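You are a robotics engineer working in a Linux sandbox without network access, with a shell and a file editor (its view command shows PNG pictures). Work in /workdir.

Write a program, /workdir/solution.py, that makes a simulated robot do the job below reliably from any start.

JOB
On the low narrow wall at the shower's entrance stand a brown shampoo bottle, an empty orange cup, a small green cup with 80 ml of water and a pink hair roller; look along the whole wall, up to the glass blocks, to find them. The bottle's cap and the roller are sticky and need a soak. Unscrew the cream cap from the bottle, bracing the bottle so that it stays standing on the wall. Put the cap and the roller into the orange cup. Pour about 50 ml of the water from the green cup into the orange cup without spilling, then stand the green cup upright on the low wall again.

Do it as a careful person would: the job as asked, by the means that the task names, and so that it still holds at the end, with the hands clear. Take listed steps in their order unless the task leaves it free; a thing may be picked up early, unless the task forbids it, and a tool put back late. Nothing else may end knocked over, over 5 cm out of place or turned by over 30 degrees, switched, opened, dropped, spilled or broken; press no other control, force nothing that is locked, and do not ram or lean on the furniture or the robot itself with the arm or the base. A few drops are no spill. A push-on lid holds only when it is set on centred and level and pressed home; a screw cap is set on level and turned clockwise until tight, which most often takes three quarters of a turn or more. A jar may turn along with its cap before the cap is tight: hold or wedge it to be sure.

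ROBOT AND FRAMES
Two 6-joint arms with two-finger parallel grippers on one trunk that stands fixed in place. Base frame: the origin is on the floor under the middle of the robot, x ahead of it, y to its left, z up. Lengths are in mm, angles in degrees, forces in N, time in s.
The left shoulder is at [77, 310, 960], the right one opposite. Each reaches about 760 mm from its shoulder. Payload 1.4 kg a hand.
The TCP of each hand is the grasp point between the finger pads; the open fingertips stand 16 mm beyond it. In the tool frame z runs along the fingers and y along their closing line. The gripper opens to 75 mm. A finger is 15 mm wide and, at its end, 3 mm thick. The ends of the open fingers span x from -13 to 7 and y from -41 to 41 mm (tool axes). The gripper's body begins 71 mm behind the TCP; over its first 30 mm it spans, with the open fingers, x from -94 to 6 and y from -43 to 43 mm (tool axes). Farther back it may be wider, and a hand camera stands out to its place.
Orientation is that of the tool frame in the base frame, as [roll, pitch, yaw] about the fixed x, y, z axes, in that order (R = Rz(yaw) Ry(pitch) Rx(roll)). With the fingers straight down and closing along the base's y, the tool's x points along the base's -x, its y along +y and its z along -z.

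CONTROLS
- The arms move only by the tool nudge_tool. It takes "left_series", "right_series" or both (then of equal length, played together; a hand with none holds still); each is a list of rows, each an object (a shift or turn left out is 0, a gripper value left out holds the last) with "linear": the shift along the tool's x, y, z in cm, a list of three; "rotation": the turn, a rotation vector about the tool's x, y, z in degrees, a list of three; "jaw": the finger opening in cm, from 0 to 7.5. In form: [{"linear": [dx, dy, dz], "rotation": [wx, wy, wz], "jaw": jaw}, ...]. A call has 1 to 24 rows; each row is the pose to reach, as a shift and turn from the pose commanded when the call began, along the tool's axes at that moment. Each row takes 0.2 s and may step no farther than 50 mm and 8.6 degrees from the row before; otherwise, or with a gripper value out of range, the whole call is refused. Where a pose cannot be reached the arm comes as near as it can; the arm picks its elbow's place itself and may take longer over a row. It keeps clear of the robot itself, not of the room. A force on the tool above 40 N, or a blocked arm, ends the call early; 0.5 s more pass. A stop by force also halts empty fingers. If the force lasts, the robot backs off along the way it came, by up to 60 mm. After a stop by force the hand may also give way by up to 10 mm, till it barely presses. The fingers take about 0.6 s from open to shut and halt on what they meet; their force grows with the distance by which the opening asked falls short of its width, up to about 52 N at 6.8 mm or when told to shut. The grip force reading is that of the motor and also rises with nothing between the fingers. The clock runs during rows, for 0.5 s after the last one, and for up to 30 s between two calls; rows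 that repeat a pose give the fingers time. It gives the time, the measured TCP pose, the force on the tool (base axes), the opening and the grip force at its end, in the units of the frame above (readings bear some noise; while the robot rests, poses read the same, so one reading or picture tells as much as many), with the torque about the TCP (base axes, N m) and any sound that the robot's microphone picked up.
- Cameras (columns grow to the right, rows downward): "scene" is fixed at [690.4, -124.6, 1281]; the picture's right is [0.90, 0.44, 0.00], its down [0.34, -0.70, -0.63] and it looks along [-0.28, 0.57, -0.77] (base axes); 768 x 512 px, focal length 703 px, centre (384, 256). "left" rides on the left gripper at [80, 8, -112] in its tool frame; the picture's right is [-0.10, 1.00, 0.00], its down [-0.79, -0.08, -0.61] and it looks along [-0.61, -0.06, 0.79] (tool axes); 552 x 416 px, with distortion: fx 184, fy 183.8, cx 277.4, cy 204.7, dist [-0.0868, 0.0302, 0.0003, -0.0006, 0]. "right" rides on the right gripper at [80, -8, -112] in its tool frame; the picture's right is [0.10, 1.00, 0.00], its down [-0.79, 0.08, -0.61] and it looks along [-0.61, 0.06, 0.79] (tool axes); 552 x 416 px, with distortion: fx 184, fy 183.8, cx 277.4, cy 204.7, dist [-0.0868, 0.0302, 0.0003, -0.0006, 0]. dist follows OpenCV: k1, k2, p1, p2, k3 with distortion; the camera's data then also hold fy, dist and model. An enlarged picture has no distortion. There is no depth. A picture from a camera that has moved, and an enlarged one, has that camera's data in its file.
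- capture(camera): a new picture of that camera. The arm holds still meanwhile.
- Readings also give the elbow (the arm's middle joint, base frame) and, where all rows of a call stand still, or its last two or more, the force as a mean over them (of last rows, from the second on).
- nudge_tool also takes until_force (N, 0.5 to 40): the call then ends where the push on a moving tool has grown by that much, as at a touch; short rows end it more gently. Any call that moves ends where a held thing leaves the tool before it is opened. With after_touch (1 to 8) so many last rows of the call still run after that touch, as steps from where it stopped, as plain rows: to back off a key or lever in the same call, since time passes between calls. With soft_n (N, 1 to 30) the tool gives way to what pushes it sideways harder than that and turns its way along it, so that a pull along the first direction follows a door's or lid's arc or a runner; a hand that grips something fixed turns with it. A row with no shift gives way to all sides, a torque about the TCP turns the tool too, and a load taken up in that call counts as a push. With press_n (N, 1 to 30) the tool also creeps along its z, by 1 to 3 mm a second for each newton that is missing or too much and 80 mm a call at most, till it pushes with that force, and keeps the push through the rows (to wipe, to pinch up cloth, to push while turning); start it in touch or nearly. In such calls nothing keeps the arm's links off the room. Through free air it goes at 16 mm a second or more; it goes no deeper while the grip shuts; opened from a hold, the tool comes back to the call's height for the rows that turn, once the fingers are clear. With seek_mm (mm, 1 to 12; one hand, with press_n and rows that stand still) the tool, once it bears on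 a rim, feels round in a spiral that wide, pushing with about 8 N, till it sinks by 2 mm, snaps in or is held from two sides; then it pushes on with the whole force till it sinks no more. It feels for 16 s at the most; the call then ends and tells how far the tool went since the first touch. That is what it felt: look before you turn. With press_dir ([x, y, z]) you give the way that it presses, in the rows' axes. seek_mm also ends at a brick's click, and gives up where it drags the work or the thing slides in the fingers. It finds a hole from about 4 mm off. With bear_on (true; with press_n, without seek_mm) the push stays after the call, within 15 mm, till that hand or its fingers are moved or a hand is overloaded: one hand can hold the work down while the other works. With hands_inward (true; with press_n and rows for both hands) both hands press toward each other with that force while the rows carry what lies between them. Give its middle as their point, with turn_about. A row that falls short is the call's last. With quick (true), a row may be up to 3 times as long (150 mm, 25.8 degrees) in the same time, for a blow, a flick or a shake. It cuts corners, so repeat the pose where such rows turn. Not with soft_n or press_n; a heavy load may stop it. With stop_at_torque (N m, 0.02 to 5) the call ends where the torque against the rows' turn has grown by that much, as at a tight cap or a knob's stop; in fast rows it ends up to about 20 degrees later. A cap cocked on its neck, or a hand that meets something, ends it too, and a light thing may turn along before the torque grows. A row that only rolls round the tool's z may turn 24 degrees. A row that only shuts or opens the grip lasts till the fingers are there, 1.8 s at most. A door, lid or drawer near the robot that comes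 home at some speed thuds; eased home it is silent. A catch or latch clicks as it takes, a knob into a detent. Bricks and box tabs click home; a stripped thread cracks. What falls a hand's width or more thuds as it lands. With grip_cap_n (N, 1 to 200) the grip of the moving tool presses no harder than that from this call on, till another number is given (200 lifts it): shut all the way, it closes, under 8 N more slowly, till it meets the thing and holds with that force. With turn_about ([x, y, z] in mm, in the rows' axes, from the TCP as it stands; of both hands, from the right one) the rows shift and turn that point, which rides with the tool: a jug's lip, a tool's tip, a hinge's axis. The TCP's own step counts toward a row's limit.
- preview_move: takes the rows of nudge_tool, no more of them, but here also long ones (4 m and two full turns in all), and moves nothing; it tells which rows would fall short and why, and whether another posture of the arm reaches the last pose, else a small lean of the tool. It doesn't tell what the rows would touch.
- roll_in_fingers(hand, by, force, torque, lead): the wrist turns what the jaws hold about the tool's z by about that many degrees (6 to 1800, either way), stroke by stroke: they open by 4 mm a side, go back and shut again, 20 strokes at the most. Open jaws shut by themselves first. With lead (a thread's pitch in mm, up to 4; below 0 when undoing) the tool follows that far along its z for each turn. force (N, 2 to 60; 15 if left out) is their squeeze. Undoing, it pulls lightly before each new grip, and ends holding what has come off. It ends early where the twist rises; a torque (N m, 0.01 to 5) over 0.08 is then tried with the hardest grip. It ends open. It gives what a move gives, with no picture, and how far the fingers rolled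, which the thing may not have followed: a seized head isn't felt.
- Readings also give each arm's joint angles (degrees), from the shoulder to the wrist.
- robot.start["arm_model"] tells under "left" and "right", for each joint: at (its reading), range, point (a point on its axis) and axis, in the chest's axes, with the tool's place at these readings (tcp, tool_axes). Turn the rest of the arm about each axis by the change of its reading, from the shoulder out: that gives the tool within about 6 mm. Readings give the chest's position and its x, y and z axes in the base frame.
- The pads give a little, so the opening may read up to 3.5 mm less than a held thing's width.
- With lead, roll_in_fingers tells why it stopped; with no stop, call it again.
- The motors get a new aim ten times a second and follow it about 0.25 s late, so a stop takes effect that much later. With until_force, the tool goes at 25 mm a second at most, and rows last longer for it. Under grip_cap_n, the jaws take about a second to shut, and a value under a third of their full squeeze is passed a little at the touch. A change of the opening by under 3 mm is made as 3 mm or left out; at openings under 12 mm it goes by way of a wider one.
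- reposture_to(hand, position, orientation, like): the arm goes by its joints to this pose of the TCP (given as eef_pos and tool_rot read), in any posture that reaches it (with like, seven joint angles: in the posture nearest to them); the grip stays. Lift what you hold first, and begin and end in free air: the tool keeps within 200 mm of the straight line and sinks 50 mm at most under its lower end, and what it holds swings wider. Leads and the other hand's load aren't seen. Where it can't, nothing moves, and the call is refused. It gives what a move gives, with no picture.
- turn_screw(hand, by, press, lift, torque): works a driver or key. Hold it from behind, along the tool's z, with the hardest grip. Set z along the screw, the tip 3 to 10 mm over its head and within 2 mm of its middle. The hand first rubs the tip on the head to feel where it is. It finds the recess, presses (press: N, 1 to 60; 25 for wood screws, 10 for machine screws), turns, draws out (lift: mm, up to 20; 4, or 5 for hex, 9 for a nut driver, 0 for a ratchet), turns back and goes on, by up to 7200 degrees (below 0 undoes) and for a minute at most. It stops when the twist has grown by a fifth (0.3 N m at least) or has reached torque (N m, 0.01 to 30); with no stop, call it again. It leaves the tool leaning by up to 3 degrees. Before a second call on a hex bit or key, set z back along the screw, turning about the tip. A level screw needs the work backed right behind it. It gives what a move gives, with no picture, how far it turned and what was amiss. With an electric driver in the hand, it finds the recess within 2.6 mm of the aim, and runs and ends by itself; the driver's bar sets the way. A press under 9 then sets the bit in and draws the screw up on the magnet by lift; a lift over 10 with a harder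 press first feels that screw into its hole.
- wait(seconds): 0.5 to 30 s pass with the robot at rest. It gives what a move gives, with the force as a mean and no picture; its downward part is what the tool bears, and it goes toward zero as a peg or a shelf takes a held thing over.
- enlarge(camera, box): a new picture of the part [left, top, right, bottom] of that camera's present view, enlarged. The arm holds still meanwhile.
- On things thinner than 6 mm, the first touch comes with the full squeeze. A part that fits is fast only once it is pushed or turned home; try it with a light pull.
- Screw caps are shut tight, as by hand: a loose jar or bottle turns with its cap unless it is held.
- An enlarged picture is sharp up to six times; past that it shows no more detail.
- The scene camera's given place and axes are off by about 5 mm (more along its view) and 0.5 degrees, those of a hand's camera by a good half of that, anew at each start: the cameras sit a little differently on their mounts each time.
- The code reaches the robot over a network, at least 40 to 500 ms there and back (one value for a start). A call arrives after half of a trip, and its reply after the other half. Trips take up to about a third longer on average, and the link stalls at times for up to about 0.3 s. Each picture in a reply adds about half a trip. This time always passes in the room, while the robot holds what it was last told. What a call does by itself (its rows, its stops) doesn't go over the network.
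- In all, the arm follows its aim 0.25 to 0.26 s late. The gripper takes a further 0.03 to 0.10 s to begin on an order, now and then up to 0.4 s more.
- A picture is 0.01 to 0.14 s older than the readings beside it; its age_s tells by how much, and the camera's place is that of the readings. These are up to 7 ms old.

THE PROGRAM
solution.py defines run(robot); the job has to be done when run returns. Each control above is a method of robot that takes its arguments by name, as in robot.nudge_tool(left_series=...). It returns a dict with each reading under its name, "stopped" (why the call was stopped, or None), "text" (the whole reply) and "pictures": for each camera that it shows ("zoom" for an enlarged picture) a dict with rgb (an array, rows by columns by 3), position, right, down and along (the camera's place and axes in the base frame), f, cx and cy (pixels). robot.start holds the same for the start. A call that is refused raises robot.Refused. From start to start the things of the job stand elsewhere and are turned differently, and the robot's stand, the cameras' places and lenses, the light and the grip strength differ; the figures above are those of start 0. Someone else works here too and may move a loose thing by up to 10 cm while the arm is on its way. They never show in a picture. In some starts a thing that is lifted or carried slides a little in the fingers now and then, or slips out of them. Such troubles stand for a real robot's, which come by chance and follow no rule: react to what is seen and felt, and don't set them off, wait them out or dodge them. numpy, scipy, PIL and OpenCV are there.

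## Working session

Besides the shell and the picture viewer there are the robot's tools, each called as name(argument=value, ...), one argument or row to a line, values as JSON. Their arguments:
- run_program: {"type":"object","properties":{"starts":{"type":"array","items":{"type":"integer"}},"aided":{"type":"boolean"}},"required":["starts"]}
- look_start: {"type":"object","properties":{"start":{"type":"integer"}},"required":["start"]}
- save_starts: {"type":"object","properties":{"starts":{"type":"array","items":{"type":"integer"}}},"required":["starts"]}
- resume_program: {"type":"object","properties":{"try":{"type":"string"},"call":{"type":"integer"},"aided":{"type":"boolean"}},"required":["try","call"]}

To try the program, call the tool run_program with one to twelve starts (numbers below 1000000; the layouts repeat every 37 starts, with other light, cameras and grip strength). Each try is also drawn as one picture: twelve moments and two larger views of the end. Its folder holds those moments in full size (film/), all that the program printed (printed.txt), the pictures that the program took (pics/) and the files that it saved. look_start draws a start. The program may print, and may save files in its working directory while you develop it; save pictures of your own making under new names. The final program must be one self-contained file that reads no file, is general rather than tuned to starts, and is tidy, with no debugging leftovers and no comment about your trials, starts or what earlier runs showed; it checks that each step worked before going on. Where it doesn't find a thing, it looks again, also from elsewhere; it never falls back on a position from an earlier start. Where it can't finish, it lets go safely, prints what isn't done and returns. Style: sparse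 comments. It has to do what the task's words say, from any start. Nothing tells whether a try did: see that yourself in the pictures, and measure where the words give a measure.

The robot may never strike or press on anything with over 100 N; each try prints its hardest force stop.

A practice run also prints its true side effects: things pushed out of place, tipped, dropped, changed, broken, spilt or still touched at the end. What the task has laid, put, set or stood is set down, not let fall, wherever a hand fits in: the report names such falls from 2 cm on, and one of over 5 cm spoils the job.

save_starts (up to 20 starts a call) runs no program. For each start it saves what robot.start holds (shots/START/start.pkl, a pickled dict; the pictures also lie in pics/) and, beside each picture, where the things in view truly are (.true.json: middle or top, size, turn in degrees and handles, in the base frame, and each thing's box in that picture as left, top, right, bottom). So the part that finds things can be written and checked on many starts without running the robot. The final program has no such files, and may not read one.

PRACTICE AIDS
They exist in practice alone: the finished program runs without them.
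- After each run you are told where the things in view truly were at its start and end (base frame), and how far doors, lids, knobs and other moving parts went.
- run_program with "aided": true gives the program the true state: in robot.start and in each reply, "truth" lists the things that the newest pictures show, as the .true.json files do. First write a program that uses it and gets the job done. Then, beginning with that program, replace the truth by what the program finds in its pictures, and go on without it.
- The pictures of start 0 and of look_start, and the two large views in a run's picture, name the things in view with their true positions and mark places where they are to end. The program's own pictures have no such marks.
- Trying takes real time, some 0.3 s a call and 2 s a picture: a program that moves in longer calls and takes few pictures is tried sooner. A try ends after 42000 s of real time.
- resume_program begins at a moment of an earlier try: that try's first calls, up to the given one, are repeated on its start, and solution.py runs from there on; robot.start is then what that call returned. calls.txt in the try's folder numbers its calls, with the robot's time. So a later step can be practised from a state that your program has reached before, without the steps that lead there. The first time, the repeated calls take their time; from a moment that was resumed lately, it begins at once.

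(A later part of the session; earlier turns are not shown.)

```bash
cd /workdir/dev; cat kin.py room.py
```

```text
def hand_solids(opening):
    """Convex pieces of the hand in its tool frame."""
    block = lambda x, y, z: grid(x, y, z)
    solids = [block((-94, 6.5), (-43, 43), (-86, -62)), block((-94, -72), (-12, 12), (-107, -86)),
              lathe((-192, 29), (-86, 29)) + [-44.5, 0, 0]]
    for side in (1, -1):
        for profile in ([(6.5, 16, 3), (-6.5, 16, 3), (6.5, -10, 7), (-29, -10, 7)],
                        [(6.5, -10, 7), (-29, -10, 7), (6.5, -50, 22), (-68, -50, 22)],
                        [(6.5, -50, 22), (-58, -40, 18), (-94, -52, 22), (-94, -70, 22), (6.5, -70, 22)]):
            solids.append(np.array([(x, side * (opening / 2 + k * thick), z)
                                    for x, z, thick in profile for k in (0, 1)]))
    return solids


def finger_outlines(opening):
    """The fingers as the hand's camera sees them; a level is (z, far x, inner y, outer y)."""
    levels = (16, -6.5, 0.03, 1.82), (-12, -31, 0.48, 6.95), (-40, -58, 1.5, 18.7)
    return [("dark", np.array([(x, side * (opening / 2 + y), z) for z, far, *ys in pair for x in (6.5, far) for y in ys]))
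            for side in (1, -1) for pair in itertools.pairwise(levels)]


@functools.lru_cache
def hand_points(opening):
    """Points strewn over the hand's surface, with its camera."""
    points = []
    for solid in hand_solids(opening) + [grid((68, 100), (-19, 19), (-134, -101)), grid((-15, 70), (-12, 12), (-124, -114))]:
        hull = ConvexHull(solid)
        for corners in solid[hull.simplices]:
            n = int(np.linalg.norm(corners - np.roll(corners, 1, 0), axis=1).max() / 8) + 1
            points += [np.array([i, j, n - i - j]) @ corners / n for i in range(n + 1) for j in range(n + 1 - i)]
    points = np.array(points)
    cell = np.where(points[:, 2:] > -30, 5, 13)
    order = np.argsort(-np.linalg.norm(points - [-25, 0, -60], axis=1))
    return points[order][np.unique(np.c_[np.floor(points / cell), cell][order], axis=0, return_index=True)[1]]


class Chain:
    """Closed-form kinematics. The angles are heading, shoulder, elbow, wrist pitch, wrist swing and roll."""

    def __init__(self, model, chest):
        at, point = model["at"], np.array(model["point"]) + chest
        axes = np.array(model["tool_axes"])
        self.base = np.r_[point[0, :2], point[1, 2]]
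        self.lead = np.linalg.norm(point[1] - self.base)
        self.upper = np.linalg.norm(point[3] - point[1])
        fore = point[4] - point[3]
        self.fore = np.linalg.norm(fore)
        self.crook = at[1] + at[3] - np.degrees(np.arccos(fore[2] / self.fore))
        swing_axis = np.array(model["axis"][5])
        wrist = point[5] + swing_axis * ((point[4] - point[5]) @ swing_axis)
        self.wrist = np.linalg.norm(wrist - point[4])
        self.tool = axes @ (np.array(model["tcp"]) + chest - wrist) * [1, 0, 1]
        span = np.array(model["range"])
        self.low = np.r_[-110, span[1, 0], self.crook + 12, span[4, 0], span[5, 0] - 90, span[6, 0]]
        self.high = np.r_[110, span[1, 1], span[3, 1], span[4, 1], span[5, 1] - 90, span[6, 1]]

    @staticmethod
    def plane(heading):
        ahead = np.stack([np.cos(heading), np.sin(heading), 0 * heading], -1)
        return ahead, np.cross(UP, ahead), lambda a: ahead * np.sin(a)[..., None] + UP * np.cos(a)[..., None]

    def forward(self, q):
        """Tool position and axes, and the joints' places and axes."""
        heading, shoulder, elbow, pitch, swing, roll = np.moveaxis(np.radians(q), -1, 0)
        ahead, left, along = self.plane(heading)
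        S = self.base + self.lead * ahead
        E = S + self.upper * along(shoulder)
        K = E + self.fore * along(shoulder + elbow - np.radians(self.crook))
        d, n = along(shoulder + elbow + pitch), along(shoulder + elbow + pitch + np.pi / 2)
        W = K + self.wrist * d
        z = d * np.cos(swing)[..., None] + left * np.sin(swing)[..., None]
        x = n * np.cos(roll)[..., None] + np.cross(z, n) * np.sin(roll)[..., None]
        R = np.stack([x, np.cross(z, x), z], -1)
        places = np.stack([self.base + 0 * S, S, E, K, W, W], -2)
        return W + R @ self.tool, R, places, np.stack([UP + 0 * S, left, left, left, -n, z], -2)

    def inverse(self, p, R):
        W = p - R @ self.tool - self.base
        heading = np.arctan2(W[..., 1], W[..., 0])
        ahead, left, along = self.plane(heading)
        x, z = R[..., 0], R[..., 2]
        dot = lambda a, b: (a * b).sum(-1)
        swing = np.arcsin(np.clip(dot(z, left), -1, 1))
        tilt = np.pi + np.arctan2(-dot(z, ahead), -z[..., 2])
        n = along(tilt + np.pi / 2)
        roll = np.arctan2(dot(x, np.cross(z, n)), dot(x, n))
        K = W - self.wrist * along(tilt) - self.lead * ahead
        cosine = (dot(K, K) - self.upper ** 2 - self.fore ** 2) / (2 * self.upper * self.fore)
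        bend = np.arccos(np.clip(cosine, -1, 1))
        shoulder = np.arctan2(dot(K, ahead), K[..., 2]) - np.arctan2(
            self.fore * np.sin(bend), self.upper + self.fore * np.cos(bend))
        elbow = bend + np.radians(self.crook)
        return np.degrees(np.stack([heading, shoulder, elbow, tilt - shoulder - elbow, swing, roll], -1))

    def leeway(self, q):
        """By how many degrees the angles keep inside their ranges."""
        return np.minimum(q - self.low, self.high - q).min(-1)

    def torques(self, q, load):
        """What gravity asks of each joint (N m) with that load (kg) in the fingers."""
        p, R, places, axes = self.forward(q)
        E, K, W = (places[..., i, :] for i in (2, 3, 4))
        masses = ((p, load, 6), (p + R @ [-40, 0, -115], 1.0, 6), (W, 0.4, 4), (K, 0.5, 3), ((E + K) / 2, 0.5, 3),
                  (E, 1.2, 2))
        levers = np.cross(axes, UP)
        return sum(9.81e-3 * mass * ((X[..., None, :] - places) * levers).sum(-1) * (np.arange(6) < joints)
                   for X, mass, joints in masses)

    def links(self, q):
        """Centres and radii of balls that fill the arm's links."""
        _, _, places, axes = self.forward(q)
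        S, E, K, W = (places[..., i, :] for i in (1, 2, 3, 4))
        back = -axes[..., 4, :]
        knee = E - 60 * np.cross(axes[..., 1, :], unit(K - E))
        balls = [(S + k * (E - S), 30) for k in np.linspace(0.2, 0.9, 8)] + [(E, 40), (knee, 40)]
        balls += [(knee + k * (K - knee), 32) for k in np.linspace(0.15, 0.85, 6)]
        balls += [(K, 42), (K - 40 * back, 32), ((K + W) / 2 - 45 * back, 32), (W - 45 * back, 35)]
        return np.stack([b[0] for b in balls], -2), np.array([b[1] for b in balls], float)


def aim(heading, pitch, roll=0.0):
    """Tool axes with the fingers pointing toward heading, pitch degrees below level, the camera underneath."""
    angles = np.stack(np.broadcast_arrays(heading, 90.0 + np.asarray(pitch), roll), -1)
    return Rotation.from_euler("ZYZ", angles.reshape(-1, 3), degrees=True).as_matrix().reshape(
        angles.shape[:-1] + (3, 3))




def surface(thing):
    """Points over the outside of a thing."""
    rings = [points.reshape(-1, 32, 3)[:, ::2] for _, points in thing.solids()]
    return np.vstack([np.linspace(a, b, int(np.linalg.norm(b[0] - a[0]) / 12) + 2).reshape(-1, 3)
                      for ring in rings for a, b in itertools.pairwise(ring)])


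WALL_HEIGHT = 440.0
WALL_END = 245.0
STANDING = ("orange", "green", "roller", "bottle")

# Boxes in the wall's frame: x along it toward the glass blocks, z up from its top.
FURNITURE = {"wall": ((-255, -40, -500), (WALL_END, 40, 0)), "glass": ((WALL_END, -42, -500), (2000, 42, 2000)),
             "washer": ((-1200, -1200, -500), (-360, -310, 415)), "vanity": ((-1200, 560, -500), (2000, 1200, 430))}


class Room:
    """The low wall, the things that stand on it, and the scene camera that watches them."""

    def __init__(self, robot):
        self.robot, self.arms = robot, []
        self.things, self.sighted = {}, {}
        self.level = np.eye(3)
        self.origin = self.R = self.eye = self.box = None

    def spot(self, u, v=0.0, z=0.0):
        return self.origin + np.stack(np.broadcast_arrays(u, v, z), -1) @ self.R.T

    def local(self, X):
        return (X - self.origin) @ self.R

    def along(self, thing):
        return self.local(thing.p)[0]

    def distance(self, X, spare):
        """Distance to what stands in the room; spare names what may come nearer, and by how much."""
        Y = self.local(X)
        gaps = [box_distance(Y, *box) + spare.get(name, 0) for name, box in FURNITURE.items()]
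        gaps += [thing.distance(X) + spare.get(name, 0) for name, thing in self.things.items()]
        return functools.reduce(np.minimum, gaps)

    def mask(self, view, arms):
        for arm in arms:
            centres, radii = arm.cloud(arm.q)
            view.cover(centres, radii + 9 + arm.vagueness())
        if self.R is not None and self.local(view.p)[0] > WALL_END:
            view.paint(view.free, self.spot(*grid([WALL_END], [-42, 42], np.arange(0, 1000, 50)).T), 0, 2)

    def scene(self, box=None):
        reply = self.robot.enlarge(camera="scene", box=box) if box else self.robot.capture(camera="scene")
        view = View(reply["pictures"]["zoom" if box else "scene"])
        view.R = self.level @ view.R
        self.mask(view, self.arms)
        return view

    def frame(self, points):
        """The part of the scene camera's picture that holds the points."""
        q = self.eye.project(points)
        size = np.array(self.eye.free.shape[::-1])
        half = size * max(np.ptp(q, axis=0) / size) / 2 + 4
        middle = (q.min(0) + q.max(0)) / 2
        return np.r_[np.maximum(middle - half, 0), np.minimum(middle + half, size)].astype(int).tolist()

    def locate_wall(self):
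        self.level = np.eye(3)
        view = self.eye = self.scene()
        given = view.R
        heading = room_bearing(view)
        self.level = view.R @ given.T
        spots = grid(np.arange(180, 820, 6), np.arange(-500, 700, 6), [WALL_HEIGHT])
        found = [thing for thing in (find(view, Thing(name, UP), spots) for name in STANDING[:3]) if thing]
        for thing in found:
            for _, points in thing.solids():
                view.paint(view.free, points, 0, 2)
        best = 0.6
        for thing, quarter in itertools.product(found, range(4)):
            R = turn((heading + 90 * quarter) * UP)
            score, middle = find_wall(view, R, thing.p, (240, 40), 1)
            if score > 0.25 and score + post_contrast(view, R, middle) > best:
                best, self.origin, self.R = score + post_contrast(view, R, middle), middle, R
        if self.R is not None:
            self.box = self.frame(self.spot(*grid((-270, 260), (-60, 60), (0, 195)).T))
        return self.R is not None

    def search(self, view, name):
        """Look for a thing all along the wall."""
        spots = self.spot(*grid(np.arange(-248, 232, 4), np.arange(-32, 33, 4)).T)
        known = self.things.get(name)
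        thing = find(view, known or Thing(name, UP), spots, [t for t in self.things.values() if t is not known])
        if thing and known and thing.R[:, 0] @ known.R[:, 0] < 0:
            thing = thing.moved(thing.p, 180)
        return thing if thing and abs(self.local(thing.p)[1]) < 42 else None

    def survey(self, names):
        """Check the things' places with the scene camera; returns those that are seen, and those that have moved."""
        view, seen, moved = self.scene(self.box), set(), set()
        for name in names:
            known = self.things.get(name)
            thing = known and known.copy()
            if thing:
                (match,), _ = fit(view, [thing], [standing(thing, 4)], self.things.values(), reaches=(4, 3, 2, 2))
            if not (thing and sound(match) and match.share > 0.5):
                thing = self.search(view, name)
            if not thing:
                continue
            seen.add(name)
            if known and min(np.linalg.norm(thing.p - p) for p in (known.p, self.sighted.get(name, known.p))) < 4:
                self.sighted.setdefault(name, thing.p)
            else:
                self.things[name], self.sighted[name] = thing, thing.p
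                moved.add(name)
        return seen, moved
```

```bash
cd /workdir/dev; cat arm.py
```

```text
WHOLE_PICTURE = [0, 0, 552, 416]
TABLE = ((-75, -422, 797), (160, 422, 857))
FRICTION = np.array([0.2, 0.7, 0.3, 0.3, 0.3, 0.25])
SOFTNESS = np.array([0.72, 0.72, 0.72, 5.5, 5.5, 5.5])

# What sets an arm off its readings: joint offsets, sag per N m, the shoulder's shift and its tilt.
FLAWS = np.r_[np.zeros(6), 0, 0.04, 0.04, 0.48, 1.3, 0, np.zeros(3), 0, -0.97, 0]
SPREAD = np.r_[2.4, 0.9, 0.9, 2.5, 1.3, 1.4, 0, 0.05, 0.05, 0.1, 0.5, 0, 12, 7, 3, 0.25, 0.3, 0]
DRIFT = np.r_[0, 0, 0, 0.12, 0.12, 0.12, np.zeros(6), 0.6, 0.6, 0.6, np.zeros(3)]
USUAL_TORQUES = np.array([0, 11, 3, 0.5, 0, 0])


def difference(pose, other):
    return np.r_[pose[0] - other[0], turn_of(pose[1] @ other[1].T)]


def chained(stops):
    return np.vstack([np.linspace(a, b, int(np.abs(b - a).max() / 1.5) + 2) for a, b in itertools.pairwise(stops)])


def explore(start, goal, free, low, high):
    """A path of angles, found by growing random trees from both ends till they meet; or None."""
    chance, trees = np.random.default_rng(0), ([[start]], [[goal]])
    for trial in range(250):
        target = np.clip(start + chance.random() * (goal - start) + chance.normal(size=6) * 35, low, high)
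        branches = []
        for tree in trees[::1 if trial % 2 else -1]:
            branch = min(tree, key=lambda stops: np.abs(stops[-1] - target).sum())
            path = chained([branch[-1], target])
            steps = np.argmin(np.r_[free(path), False])
            target = path[max(steps - 1, 0)]
            branches.append(branch + [target])
            if steps > 2:
                tree.append(branches[-1])
        if steps == len(path):
            first, second = branches[::1 if trial % 2 else -1]
            stops = list(chained(first + second[-2::-1])[:-1]) + [goal]
            for _ in range(40):
                i, j = sorted(chance.integers(len(stops), size=2))
                cut = chained([stops[i], stops[j]])
                if j > i + 2 and free(cut).all():
                    stops[i:j + 1] = cut
            return np.array(stops)
    return None


class Arm:
    """An arm that learns from its camera where it truly is. q are its angles as read; poses are true ones."""

    def __init__(self, robot, room, side):
        self.robot, self.room, self.side = robot, room, side
        self.chain = Chain(robot.start["arm_model"][side], np.array(robot.start["chest position"]))
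        self.flaws, self.doubt = FLAWS.copy(), np.diag(SPREAD ** 2)
        self.mount, self.droop, self.slack = np.zeros(3), np.zeros(6), 0.0
        self.held, self.held_match, self.load, self.mount_match, self.parked = None, None, 0.0, 0.6, False
        self.read(robot.start)
        self.order = self.chain.forward(self.q)[:2]
        room.arms.append(self)

    def read(self, reply):
        R = Rotation.from_euler("xyz", reply[self.side + "_tool_rot"], degrees=True).as_matrix()
        self.q = self.chain.inverse(np.array(reply[self.side + "_eef_pos"]), R)
        self.opening = reply[self.side + "_opening"]
        self.force = np.array(reply[self.side + "_contact_force"])
        return reply

    def bend(self, q, flaws):
        return flaws[:6] + flaws[6:12] * (self.chain.torques(q, self.load) - USUAL_TORQUES) - self.slack * np.eye(6)[0]

    def place(self, q=None, flaws=None):
        q, flaws = self.q if q is None else q, self.flaws if flaws is None else flaws
        p, R = self.chain.forward(q + self.bend(q, flaws))[:2]
        tilt = turn(flaws[15:])
        return (p - self.chain.base) @ tilt.T + self.chain.base + flaws[12:15], tilt @ R

    def solve(self, p, R):
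        tilt = turn(self.flaws[15:])
        q = self.chain.inverse((p - self.chain.base - self.flaws[12:15]) @ tilt + self.chain.base, tilt.T @ R)
        return q - self.bend(q - self.bend(q, self.flaws), self.flaws)

    def slopes(self, pose_of):
        pose = pose_of(self.flaws)
        return np.column_stack([difference(pose_of(self.flaws + step), pose) * 100 for step in np.eye(len(FLAWS)) / 100])

    def vagueness(self):
        """How far the hand may be from where it is thought to be (mm)."""
        A = self.slopes(lambda flaws: self.place(flaws=flaws))[:3]
        return np.sqrt(np.trace(A @ self.doubt @ A.T))

    def learn(self, pose_of, seen, noise):
        before = self.flaws
        for _ in range(3):
            A = self.slopes(pose_of)
            gain = self.doubt @ A.T @ np.linalg.inv(A @ self.doubt @ A.T + noise)
            self.flaws = before + gain @ (difference(seen, pose_of(self.flaws)) + A @ (self.flaws - before))
        self.doubt = self.doubt - gain @ A @ self.doubt

    def picture(self, box=WHOLE_PICTURE):
        """The hand camera's view, placed in the tool frame."""
        view = View(self.robot.enlarge(camera=self.side, box=box)["pictures"]["zoom"])
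        p, R = self.chain.forward(self.q)[:2]
        view.p, view.R = (view.p - p) @ R + self.mount, R.T @ view.R
        return view

    def calibrate(self):
        """Find how the camera sits on its mount from where the open fingertips show."""
        view = self.picture([180, 130, 375, 277])
        view.paint(view.free, grid((-94, 6.5), (-70, 70), (-90, -37)), 0)
        fingers = Thing("fingers", np.zeros(3), parts=finger_outlines(self.opening))
        (match,), _ = fit(view, [fingers], [[4, 4, 4, 0, 0, 0]], reaches=(8, 6, 4, 3, 2, 2))
        if match.share > self.mount_match:
            self.mount, self.mount_match = self.mount - fingers.p, match.share

    def check_held(self, view):
        """See how the held thing lies in the fingers, and mask it."""
        thing = self.held.copy()
        (self.held_match,), _ = fit(view, [thing], [[8, 2, 8, 3, 8, 3]], reaches=(10, 6, 4, 3, 2, 2))
        if sound(self.held_match):
            self.held = thing
        for _, solid in self.held.solids():
            view.paint(view.free, solid, 0, 5)

    def look(self):
        """Correct the arm's model and the things' places by a picture; returns it and the things' matches."""
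        view, room = self.picture(), self.room
        for solid in hand_solids(self.opening):
            view.paint(view.free, solid, 0, 5)
        if self.held:
            self.check_held(view)
        offset, axes = view.p, view.R

        def camera(flaws):
            p, R = self.place(flaws=flaws)
            return p + R @ offset, R @ axes

        def settle_view():
            view.p, view.R = camera(self.flaws)
            A = self.slopes(camera)
            return A @ self.doubt @ A.T

        self.doubt = self.doubt + np.diag(DRIFT ** 2)
        spread = settle_view()
        room.mask(view, [arm for arm in room.arms if arm is not self])
        lines = view.align(room.R, (4, 2, 1, 0.6, 0.4) if np.trace(spread[3:, 3:]) > 1 else (1, 0.6, 0.4))
        noise = np.eye(6) * 1e6
        noise[3:, 3:] = np.linalg.inv(lines + 0.1 * np.eye(3)) + 0.02 * np.eye(3)
        self.learn(camera, (view.p, view.R), noise)
        spread = settle_view()

        things = [thing.copy() for thing in room.things.values()]
        reach = np.sqrt(np.trace(spread[:3, :3]))
        if reach > 4:
            shifts = grid(*[np.linspace(-2.2 * reach, 2.2 * reach, 13)] * 3)
            score = sum(resemblance(view, thing.name, thing.p - shifts) for thing in things)
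            view.p = view.p + shifts[np.argmax(score - 0.01 * (shifts ** 2).sum(1) / reach ** 2)]
        for reaches in (12, 8, 5, 3, 2), (3, 2, 2):
            if things:
                matches, noise = fit(view, things, [standing(thing, 2) for thing in things], room.things.values(),
                                     4 * spread, reaches)
                things = [thing for thing, match in zip(things, matches) if sound(match)]
        if things:
            self.learn(camera, (view.p, view.R), noise)
        settle_view()
        matches = {}
        for name, known in room.things.items():
            thing = known.copy()
            (matches[name],), _ = fit(view, [thing], [standing(thing, 2)], room.things.values(), reaches=(5, 3, 2, 2))
            if sound(matches[name]) and matches[name].hits > 30:
                room.things[name] = thing
        return view, matches

    def cloud(self, q, opening=None, thin=1):
        """Centres and radii of balls that make up the hand, what it holds, and the links."""
        points = hand_points(5 * round((self.opening if opening is None else opening) / 5))[::thin]
        if self.held:
            points = np.vstack([points, surface(self.held)[::thin]])
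        p, R = self.place(q)
        centres, radii = self.chain.links(q + self.bend(q, self.flaws))
        centres = (centres - self.chain.base) @ turn(self.flaws[15:]).T + self.chain.base + self.flaws[12:15]
        hand = points @ np.swapaxes(R, -1, -2) + p[..., None, :]
        return np.concatenate([hand, centres], -2), np.r_[np.zeros(len(points)), radii]

    def ease(self, q):
        """By how much the angles keep off the joints' ends (degrees) and the robot's own table (about as many)."""
        centres, radii = self.chain.links(q)
        p, R = self.chain.forward(q)[:2]
        hand = hand_points(75)[::12] @ np.swapaxes(R, -1, -2) + p[..., None, :]
        table = np.minimum((box_distance(centres, *TABLE) - radii).min(-1), box_distance(hand, *TABLE).min(-1) - 8)
        return np.minimum(self.chain.leeway(q), (table - 12) / 3)

    def clearance(self, q, opening=None, thin=1, **spare):
        X, radii = self.cloud(q, opening, thin)
        gaps = self.room.distance(X, spare)
        for arm in self.room.arms:
            if arm is not self:
                gaps = np.minimum(gaps, arm.distance(X, radii))
        return (gaps - radii).min(-1)

    def distance(self, X, reach):
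        centres, radii = self.cloud(self.q)
        links = radii > 0
        hand = cKDTree(centres[~links]).query(X, distance_upper_bound=50 + reach.max())[0] - 3
        return np.minimum(hand, cKDTree(centres[links]).query(X, distance_upper_bound=150)[0] - 42)

    def nudge(self, rows, **options):
        reply = self.robot.nudge_tool(**{self.side + "_series": rows}, **options)
        for arm in self.room.arms:
            arm.read(reply)
        self.parked = False
        return reply

    def send(self, goals, **options):
        """One call through the goals, with the orders leading each joint by what its friction takes."""
        gap = self.chain.inverse(*self.order) - self.q
        lead = np.clip(gap - self.droop, -FRICTION, FRICTION)
        self.droop, orders = gap - lead, []
        for step, goal in zip(np.diff(np.vstack([self.q, goals]), axis=0), goals):
            lead = np.clip(lead + 10 * step, -FRICTION, FRICTION)
            self.slack = np.clip(self.slack + step[0], -0.15, 0.15)
            orders.append(goal + lead + self.droop)
        (p0, R0), (places, turns) = self.order, self.chain.forward(np.array(orders))[:2]
        rows = [{"linear": ((p - p0) @ R0 / 10).tolist(), "rotation": turn_of(R0.T @ R).tolist()}
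                for p, R in zip(places, turns)]
        reply = self.nudge(rows, **options)
        self.order = places[-1], turns[-1]
        if reply["stopped"]:
            self.order, self.droop = self.chain.forward(self.q)[:2], np.zeros(6)
            raise Trouble(f"the {self.side} arm was stopped: {reply['stopped']}")

    def follow(self, path, pace):
        """Run along a path of angles, by at most pace mm a row, starting and ending softly."""
        p, R = self.chain.forward(path)[:2]
        turns = np.linalg.norm(turn_of(R[1:] @ R[:-1].transpose(0, 2, 1)), axis=1)
        run = np.r_[0, np.cumsum(np.maximum(np.linalg.norm(np.diff(p, axis=0), axis=1), 5 * turns) / pace + 1e-6)]
        calls = int(run[-1] / 14) + 1
        t = np.linspace(0, 1, int(1.5 * run[-1] / calls) + 4)[1:]
        for k in range(calls):
            at = (k + t * t * (3 - 2 * t)) * run[-1] / calls
            self.send(np.column_stack([np.interp(at, run, angles) for angles in path.T]))

    def straight(self, start, end, long_way=False):
        """Angles along the straight way between two poses."""
        twist = difference(end, start)
        if long_way:
            twist[3:] *= 1 - 360 / max(np.linalg.norm(twist[3:]), 1)
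        t = np.linspace(0, 1, int(max(np.linalg.norm(twist[:3]), 3 * np.linalg.norm(twist[3:])) / 10) + 3)[:, None]
        return self.solve(start[0] + t * twist[:3],
                          Rotation.from_rotvec(t * twist[3:], degrees=True).as_matrix() @ start[1])

    def sweep(self, places, turns, pace):
        self.follow(np.vstack([self.q, self.solve(places, turns)[1:]]), pace)

    def upright_at(self, foot, R):
        """The tool pose near R that has the held thing upright, with its foot there."""
        R = turn(np.degrees(np.cross(R @ self.held.R[:, 2], UP))) @ R
        return foot - R @ self.held.p, R

    def line(self, p, R, pace=10, within=None):
        """Go straight to a pose, and correct what is left till it is within so many mm."""
        self.follow(self.straight(self.place(), (p, R)), pace)
        for _ in range(4 if within else 0):
            miss = difference((p, R), self.place())
            if np.linalg.norm(miss[:3]) < within and np.linalg.norm(miss[3:]) < within:
                break
            self.send(np.tile(self.solve(p, R), (2, 1)))

    def rise(self, height, **options):
        p, R = self.place()
        self.line(p + height * UP, R, **options)

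    def give(self, force):
        """By how much the soft joints give to a downward force (N) on the hand."""
        return SOFTNESS * (self.chain.torques(self.q, force / 9.81) - self.chain.torques(self.q, 0))

    def strain(self, angles):
        self.send(self.q + np.linspace(0.125, 1, 8)[:, None] * angles)

    def keeps_upright(self):
        return self.held is not None and self.held.name not in ("cap", "roller")

    def ways(self, goal):
        """Plain paths to the goal: direct, or up, across and down. What the hand holds stays upright."""
        start, end = self.place(), self.place(goal)
        for inward, rise in itertools.product((0, 25, 50), (None, 0, 20, 45, 80, 130)):
            stops = [] if rise is None else [
                (np.r_[p[:2], max(start[0][2], end[0][2]) + rise] + inward * self.room.R[:, 1], R) for p, R in (start, end)]
            legs = list(itertools.pairwise([start, *stops, end]))
            if not self.keeps_upright():
                yield chained([self.q, *(self.solve(*stop) for stop in stops), goal])
            for long_way in (False, True) if self.keeps_upright() else ():
                yield np.vstack([self.straight(a, b, long_way and i == len(legs) // 2) for i, (a, b) in enumerate(legs)])

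    def route(self, goal):
        ends = np.array([self.q, goal])
        near, eased = self.clearance(ends, thin=2), min(1, self.ease(ends).min() - 1)

        def free(path, margin):
            apart = np.abs(path[:, None] - ends).max(-1)
            good = self.ease(path) > eased
            if good.any():
                wanted = np.minimum(margin, (near - 3 + 0.6 * apart[good]).min(1))
                good[good] = self.clearance(path[good], thin=2) > wanted
            return good

        for margin in np.array([18, 8]) + self.vagueness():
            for path in self.ways(goal):
                if np.abs(np.diff(path, axis=0)).max() < 15 and all(free(path[k::4], margin).all() for k in (2, 0)):
                    return path
            if not self.keeps_upright():
                path = explore(self.q, goal, lambda q: free(q, margin), self.chain.low, self.chain.high)
                if path is not None:
                    return path
        return None

    def travel(self, goal, pace=28):
        path = self.route(goal)
        if path is None:
            raise Trouble(f"no clear way for the {self.side} arm")
        if not self.held:
            self.droop = np.zeros(6)
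        self.follow(path, pace)
        self.doubt = self.doubt + np.diag(DRIFT ** 2) * min(4, np.abs(path[-1] - path[0]).sum() / 40)

    def jaw(self, opening, force=200):
        self.nudge([{"jaw": opening / 10}] * 3, grip_cap_n=force)
        return self.opening
```

```bash
cd /workdir/dev; cat plan.py
```

```text
HEADINGS = np.arange(0.0, 360, 10)
CAP_FOOT = 164.6
CAP_GRIP = 182.0
HOVER = 6.0
STEEPEN = 0.4
GAP = 11.0

# Least marks to ask of a plan, and what settling for them counts in shifts.
MARGINS = (7, 0), (3.5, 2), (0.5, 6)

# Ways to hold the bottle, the firmest first: pitch, height, and how far the grasp point stays short of its axis.
STANCES = ((10, 95, 14), (10, 110, 20), (15, 95, 20), (20, 80, 20), (15, 110, 22), (20, 95, 24), (15, 122, 27),
           (20, 110, 27), (20, 120, 28), (22, 126, 30), (25, 130, 31), (28, 134, 32))

# Height of the grasp point, open and shut width of the fingers, their force, the mass, and the pitches that suit.
Grip = collections.namedtuple("Grip", "height opening width force mass pitches")
PITCHES = (90, 80, 100, 70, 110, 60, 120, 50, 130, 40, 30)
GRIPS = {"orange": Grip(80, 75, 66, 12, 0.05, PITCHES), "green": Grip(46, 75, 58, 20, 0.1, PITCHES),
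         "bottle": Grip(180, 52, 31, 45, 0.28, PITCHES[:-1]),
         "roller": Grip(62, 58, 37, 15, 0.02, (90, 82, 98, 74, 106)), "cap": Grip(21, 50, 31, 20, 0.0, PITCHES[:5])}
BY_FLAT_SIDES, BY_NARROW_SIDES = Grip(132, 60, 41, 25, 0.28, PITCHES), Grip(136, 75, 68, 25, 0.28, PITCHES)

Grasp = collections.namedtuple("Grasp", "arm grip heading pitch")
Shift = collections.namedtuple("Shift", "mark grasp goal yaw lift turn_at")


def grips(thing):
    """Ways to take a thing: the grip, its headings, and what counts against it."""
    ways = [(GRIPS[thing.name], HEADINGS, 0)]
    if thing.name == "bottle":
        lengthwise = bearing(thing.R[:, 0]) + np.array([0, 180])
        ways = ways[:len(thing.parts) - 1] + [(BY_FLAT_SIDES, lengthwise, 2), (BY_NARROW_SIDES, lengthwise + 90, 8)]
    return ways


def among(room, *things):
    return supposing(room, things={**room.things, **{thing.name: thing for thing in things}})


def without(room, name):
    return supposing(room, things={key: thing for key, thing in room.things.items() if key != name})


def alone(arm):
    return supposing(arm.room, arms=[arm])


def holding(thing, arm, grip, heading, pitch):
    return supposing(arm, held=thing.into(thing.p + grip.height * UP, aim(heading, pitch)), opening=grip.width)


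def backed(p, R, back, steepen=0.0):
    """A pose on the way in, that far back along the fingers, which there point down by more (degrees per mm)."""
    R = R @ turn([0, steepen * back, 0])
    return p - back * R[..., 2], R


def rate(arm, stages, opening, **spare):
    """Marks for sets of tool poses (p, R), all of which the hand has to take; below 0 they won't do."""
    angles = [arm.solve(np.broadcast_to(p, R.shape[:-1]), R) for p, R in stages]
    marks = np.min([arm.ease(q) for q in angles], 0) - 3
    ease, gap = marks.copy(), np.full(marks.shape, 18.0)
    for q in angles:
        good = marks > 0
        if good.any():
            gap[good] = np.minimum(gap[good], arm.clearance(q[good], opening, **spare) - 3)
            marks[good] = np.minimum(gap[good], 2 * ease[good])
    return np.where(marks > 0, marks + 0.1 * np.minimum(ease, 20), -1)


def rate_grasps(thing, arm, grip, headings, pitch):
    p, R = thing.p + grip.height * UP, aim(headings, pitch)
    with among(arm.room, thing), supposing(arm, held=None), alone(arm):
        return rate(arm, [backed(p, R, back) for back in (0, 25, 55)] + [(p + 25 * UP, R)], grip.opening,
                    **{thing.name: 14}, wall=8 * (thing.name == "cap"))


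def shift_poses(start, shift, yaw, turn_at):
    """Tool poses that shift a thing and turn it about the upright on the given part of the way."""
    t = np.linspace(0, 1, int(max(np.linalg.norm(shift) / 12, abs(yaw) / 5)) + 3)
    turned = ramp(t, *turn_at) * yaw
    return start[0] + t[:, None] * shift, Rotation.from_rotvec(turned[:, None] * UP, degrees=True).as_matrix() @ start[1]


def in_between(room, thing, goal):
    ends = sorted([room.along(thing), room.along(goal)])
    return [other for other in room.things.values() if other.name != thing.name and ends[0] < room.along(other) < ends[1]]


def plan_shift(room, goal, yaws, least):
    """The best way to take a thing to its goal, as low over the wall as may be, turning it by one of the yaws."""
    thing, choices = room.things[goal.name], []
    lift = max([HOVER] + [SIZES[other.name][3] + 15 for other in in_between(room, thing, goal)])
    for arm, (grip, headings, drawback) in itertools.product(room.arms, grips(thing)):
        headings, pitches = grid(headings, grip.pitches).T
        first = rate_grasps(thing, arm, grip, headings, pitches)
        headings, pitches, first = (values[first > least] for values in (headings, pitches, first))
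        for yaw in yaws if len(first) else ():
            marks = np.minimum(first, rate_grasps(thing.moved(goal.p, yaw), arm, grip, headings + yaw, pitches))
            choices += [Shift(mark - abs(pitch - 90) / 20 - abs(yaw) / 40 - drawback, Grasp(arm, grip, heading, pitch),
                              goal, yaw, lift, None) for mark, heading, pitch in zip(marks, headings, pitches) if mark > least]
    drops = np.arange(0, lift - HOVER, 15)[:, None] * UP
    for choice in sorted(choices, key=lambda choice: -choice.mark)[:25]:
        arm, grip, heading, pitch = choice.grasp
        start = thing.p + (grip.height + lift) * UP, aim(heading, pitch)
        for turn_at in (0, 1), (0.5, 1), (0, 0.5), (0.3, 0.7):
            p, R = shift_poses(start, goal.p - thing.p, choice.yaw, turn_at)
            path = arm.solve(np.vstack([p, p[0] - drops, p[-1] - drops]), np.vstack([R, R[[0, -1]].repeat(len(drops), 0)]))
            with without(room, thing.name), holding(thing, *choice.grasp), alone(arm):
                if arm.ease(path).min() > 2 and arm.clearance(path, wall=10).min() > 3:
                    return choice._replace(turn_at=turn_at)
    return None


def make_room(room, site, gaps, before=None, between=GAP):
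    """New places that leave gaps on both sides of the site, with so many things toward the wall's free end."""
    others = sorted((thing for thing in room.things.values() if thing.name != site.name), key=room.along)
    if before is None:
        before = sum(room.along(thing) < room.along(room.things[site.name]) for thing in others)
    goals = []
    for side, row, gap in zip((-1, 1), (others[:before][::-1], others[before:]), gaps):
        edge = np.max(side * room.local(surface(site))[:, 0]) + gap
        for thing in row:
            extent = side * (room.local(surface(thing))[:, 0] - room.along(thing))
            u = edge + extent.max()
            if side * room.along(thing) > u - 4:
                break
            if u > (225 if side < 0 else 205):
                return None
            goals.insert(0, thing.moved(room.spot(side * u, -8)))
            edge = u + extent.max() + between
    return goals


def astray(thing, home):
    return np.linalg.norm(thing.p - home.p) > 41 or abs(wrap(bearing(thing.R[:, 0]) - bearing(home.R[:, 0]))) > 23


def effort(room, homes, goals):
    """What it takes to bring things to the goals, and home again. Lifting one over another counts most."""
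    total = 0
    for k, goal in enumerate(goals):
        thing = room.things[goal.name]
        with among(room, *goals[:k]):
            total += 1 + np.linalg.norm(goal.p - thing.p) / 200 + 7 * bool(in_between(room, thing, goal))
        total += astray(goal, homes.get(goal.name, goal))
    return total


def cheapest_first(choices):
    """The (least mark, goals, ...) of choices (effort, goals, ...); small margins count as more effort."""
    distinct = {(np.array([goal.p for goal in choice[1]]).tobytes(), *choice[2:]): choice for choice in choices}
    ranked = [(choice[0] + extra, least, *choice[1:]) for choice in distinct.values() for least, extra in MARGINS]
    return [choice[1:] for choice in sorted(ranked, key=lambda choice: choice[0])]


def plan_shifts(room, goals, yaws, least):
    """Shifts to all the goals, one after the other; yaws are those of the last. None if one can't be done."""
    shifts = []
    for goal in goals:
        free = {"green": (0, -40, 40, -80, 80), "roller": (0, -40, 40)}.get(goal.name, (0,))
        with among(room, *goals[:len(shifts)]):
            shifts.append(plan_shift(room, goal, (yaws if goal is goals[-1] else None) or free, least))
        if shifts[-1] is None:
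            return None
    return shifts


def plan_stroke(turner, bottle, least):
    """Sweep, pitch and first heading of a wide counter-clockwise turn that the hand can give the cap."""
    p, choices = bottle.p + CAP_GRIP * UP, []
    for pitch in 90, 100, 110, 80:
        marks = rate(turner, [backed(p, aim(HEADINGS, pitch), back) for back in (0, 30)], 42, bottle=14)
        runs = np.minimum.accumulate([np.roll(marks, -n) for n in range(13)])
        runs[:3] = 0
        worth = np.where(runs > least, np.arange(13)[:, None] + np.minimum(runs, 8), 0) - abs(pitch - 90) / 8
        steps, first = np.unravel_index(worth.argmax(), worth.shape)
        choices.append((worth.max(), 10 * steps, pitch, HEADINGS[first]))
    return max(choices)[1:]


def brace_pose(bottle, heading, pitch, height, short):
    p = bottle.p + np.multiply.outer(height, UP) - aim(heading, 0)[..., 2] * np.asarray(short)[..., None]
    return p, aim(heading, pitch)


def plan_brace(holder, turner, bottle, headings, least):
    """A stance for holding the bottle by its flat sides while the other hand turns the cap, or None."""
    choices = np.array([(heading, *stance) for stance in STANCES for heading in headings])
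    p, R = brace_pose(bottle, *choices.T)
    with without(holder.room, "bottle"), alone(holder):
        marks = rate(holder, [backed(p, R, back, STEEPEN) for back in (0, 25, 55)], 62)
    order = np.argsort(np.arange(len(marks)) // len(headings) / 2 - np.minimum(marks, 10))
    for k in order[marks[order] > least][:4]:
        placed = bottle.moved(bottle.p, wrap(choices[k, 0] - bearing(bottle.R[:, 0]), 180))
        with supposing(holder, q=holder.solve(p[k], R[k]), opening=40), among(holder.room, placed):
            if plan_stroke(turner, placed, 3 + least / 2)[0] >= 35 + 5 * least:
                return tuple(choices[k])
    return None


def plan_opening(room, homes, enough):
    """The shifts, as few and short as may be, that let both hands at the bottle; then the holder and its stance."""
    bottle, choices = room.things["bottle"], []
    for holder, turner in room.arms, room.arms[::-1]:
        heading = bearing(bottle.p - holder.chain.base)
        heading += wrap(bearing(bottle.R[:, 0]) - heading, 180)
        for offsets in [0], [-3, 3], [-6, 6]:
            stance = plan_brace(holder, turner, bottle, heading + np.array(offsets), enough)
            if stance:
                return [], holder, stance
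        for u in range(-200, 200, 12):
            offset = (room.spot(u, 10) - holder.chain.base)[:2]
            site = bottle.moved(room.spot(u, 10), wrap(bearing(offset) - bearing(bottle.R[:, 0]), 180))
            for gap, before, between in itertools.product((GAP, 35, 60, 95), range(4), (GAP, 25, 60)):
                goals = make_room(room, site, (gap, GAP), before, between) if 400 < np.linalg.norm(offset) < 690 else None
                if goals is not None:
                    choices.append((effort(room, homes, goals + [site]), goals + [site], holder, turner))
    for least, goals, holder, turner in cheapest_first(choices):
        headings = bearing(goals[-1].p - holder.chain.base) + np.arange(-25, 26, 5)
        with among(room, *goals):
            stance = plan_brace(holder, turner, goals[-1], headings, max(least, 2))
        shifts = stance and plan_shifts(room, goals, [wrap(stance[0] - bearing(bottle.R[:, 0]), 180)], least)
        if shifts:
            return shifts, holder, stance
    raise Trouble("there is no place where both hands get at the bottle")


def plan_return(room, homes, name):
    """Shifts that bring a thing back, as near to its old place and bearing as the hand gets with ease."""
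    thing, (u, v, _), choices = room.things[name], room.local(homes[name].p), []
    yaw = wrap(bearing(homes[name].R[:, 0]) - bearing(thing.R[:, 0]))
    before = sum(room.along(other) < u for other in room.things.values() if other is not thing)
    for short, off in itertools.product((0, -15, 15, -26, 26, 35), (0, -10, 10, -19, 19) if name == "bottle" else [0]):
        site = thing.moved(room.spot(u - short, np.clip(v, -6, 6)), yaw + off)
        for goals in make_room(room, site, (GAP, GAP)), make_room(room, site, (GAP, GAP), before):
            if goals is not None and not astray(site, homes[name]):
                goals.append(site)
                choices.append((effort(room, homes, goals) + abs(short) / 30 + abs(off) / 15, goals, yaw + off))
    for least, goals, yaw in cheapest_first(choices):
        shifts = plan_shifts(room, goals, [yaw], least)
        if shifts:
            return shifts
    raise Trouble(f"there is no way to put the {name} back")


def plan_access(room, homes, name, plan):
    """Shifts that take a thing's neighbours far enough off for the plan to be made, and that plan."""
    options = (make_room(room, room.things[name], gaps) for gaps in itertools.product((0, 30, 50, 75), (0, 45, 65, 90)))
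    for least, goals in cheapest_first([(effort(room, homes, goals), goals) for goals in options if goals is not None]):
        with among(room, *goals):
            found = plan(least)
        shifts = plan_shifts(room, goals, None, least) if found else None
        if shifts is not None:
            return shifts, found
    raise Trouble(f"no hand gets from the {name} to the orange cup")


def plan_dip(arm, floor, pitches):
    """Marks and tool poses that bring the held thing as near to that floor in the orange cup as the fingers fit."""
    cup, opening, heights = arm.room.things["orange"], arm.opening + 6, np.arange(150, 50, -2.0)
    held, plans = surface(arm.held), []
    points = np.vstack([hand_points(5 * round(opening / 5)), held])
    for pitch in pitches:
        R, choices = aim(0, pitch), []
        lowest = heights + (held @ R[2]).min()
        for aside in 0, -3, -6:
            gaps = cup.distance(cup.p + heights[:, None, None] * UP + [aside, 0, 0] + points @ R.T).min(1)
            k = max(np.argmin(np.r_[(gaps > 2.5) & (lowest > floor), False]) - 1, 0)
            choices.append((lowest[k] - aside / 4, aside, heights[k], max(112 - lowest[k], 40)))
        fall, aside, height, rise = min(choices)
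        lean = np.degrees(np.arccos(min(R[2] @ arm.held.R[:, 2], 1)))
        p, R = cup.p + height * UP + aside * aim(HEADINGS, 0)[..., 2], aim(HEADINGS, pitch)
        with without(arm.room, cup.name), alone(arm):
            marks = rate(arm, [(p + k * rise * UP, R) for k in (0, 0.5, 1)], opening)
        worth = np.minimum(marks, 10) - (fall - floor) / 4 - lean / 1.5
        plans += [(worth[k], p[k], R[k], rise) for k in np.flatnonzero(marks > 0)]
    return plans


def water(level, tilt=0.0):
    """Millilitres in the green cup under a level that, with the cup tilted, meets its lowest side at that height."""
    z = np.arange(2.25, 60, 0.5)
    radius = 23.3 + 0.09 * z
    reach = 23.3 + 0.09 * level - (level - z) / np.tan(np.radians(tilt + 1e-6))
    angle = 2 * np.arccos(np.clip(reach / radius, -1, 1))
    return np.sum(radius ** 2 * (angle - np.sin(angle))) / 4000


def tilt_to_keep(volume):
    return next((tilt for tilt in np.arange(0, 88, 0.25) if water(60, tilt) <= volume), 88.0)


def pour_poses(held, cup, R, toward, tilts, flow):
    """Tool poses that tip the held cup from upright (R) with its lip just over the other cup's rim."""
    lip = held.p + 60 * held.R[:, 2] + 29.9 * toward @ R
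    inset = np.interp(tilts, (0, flow - 6), (-8, 17))
    slope = np.radians(tilts + 5)
    rise = np.maximum((inset * np.cos(slope) + 5) / np.sin(slope), np.interp(tilts, (0, 60), (20, 8)))
    turns = Rotation.from_rotvec(tilts[:, None] * np.cross(UP, toward), degrees=True).as_matrix() @ R
    return cup.p + (95 + np.minimum(rise, 68))[:, None] * UP + (inset - 34)[:, None] * toward - turns @ lip, turns


def nearest_grasp(marks, heading, least):
    marks = np.where(marks > least, np.minimum(marks, 12) - np.abs(wrap(HEADINGS - heading)) / 40, -99)
    return marks.max(), HEADINGS[marks.argmax()]


def plan_pour(room, flow, tilt, least):
    """The grasp on the green cup, the heading for pouring, and 0 to tip the cup ahead or 180 to tip it back."""
    green, grip, cup, choices = room.things["green"], GRIPS["green"], room.things["orange"], []
    tilts = np.linspace(0, tilt + 3, 7)
    for arm, pitch in itertools.product(room.arms, grip.pitches):
        first = rate_grasps(green, arm, grip, HEADINGS, pitch)
        for way in (0, 180) if first.max() > least else ():
            with without(room, "green"), holding(green, arm, grip, 0, pitch), alone(arm):
                poses = [pour_poses(arm.held, cup, aim(heading, pitch), aim(heading + way, 0)[:, 2], tilts, flow)
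                         for heading in HEADINGS]
                marks = rate(arm, zip(*(np.swapaxes(part, 0, 1) for part in zip(*poses))), None, orange=10)
            for k in np.flatnonzero(marks > least):
                mark, heading = nearest_grasp(first, HEADINGS[k], least)
                choices.append((mark + min(marks[k], 12), Grasp(arm, grip, heading, pitch), HEADINGS[k], way))
    return max(choices, key=lambda choice: choice[0])[1:] if choices else None


def plan_drop(room, name, floor, least):
    """A grasp on a thing with which it can be lowered into the orange cup, or None."""
    thing, grip, choices = room.things[name], GRIPS[name], []
    for arm, pitch in itertools.product(room.arms, grip.pitches):
        first = rate_grasps(thing, arm, grip, HEADINGS, pitch)
        if first.max() > least:
            with without(room, name), holding(thing, arm, grip, 0, pitch):
                dips = plan_dip(arm, floor, [pitch])
            for dip, _, R, _ in dips:
                mark, heading = nearest_grasp(first, bearing(R[:, 1]) - 90, least)
                choices.append((mark + dip, Grasp(arm, grip, heading, pitch)))
    return max(choices, key=lambda choice: choice[0])[1] if choices else None
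```

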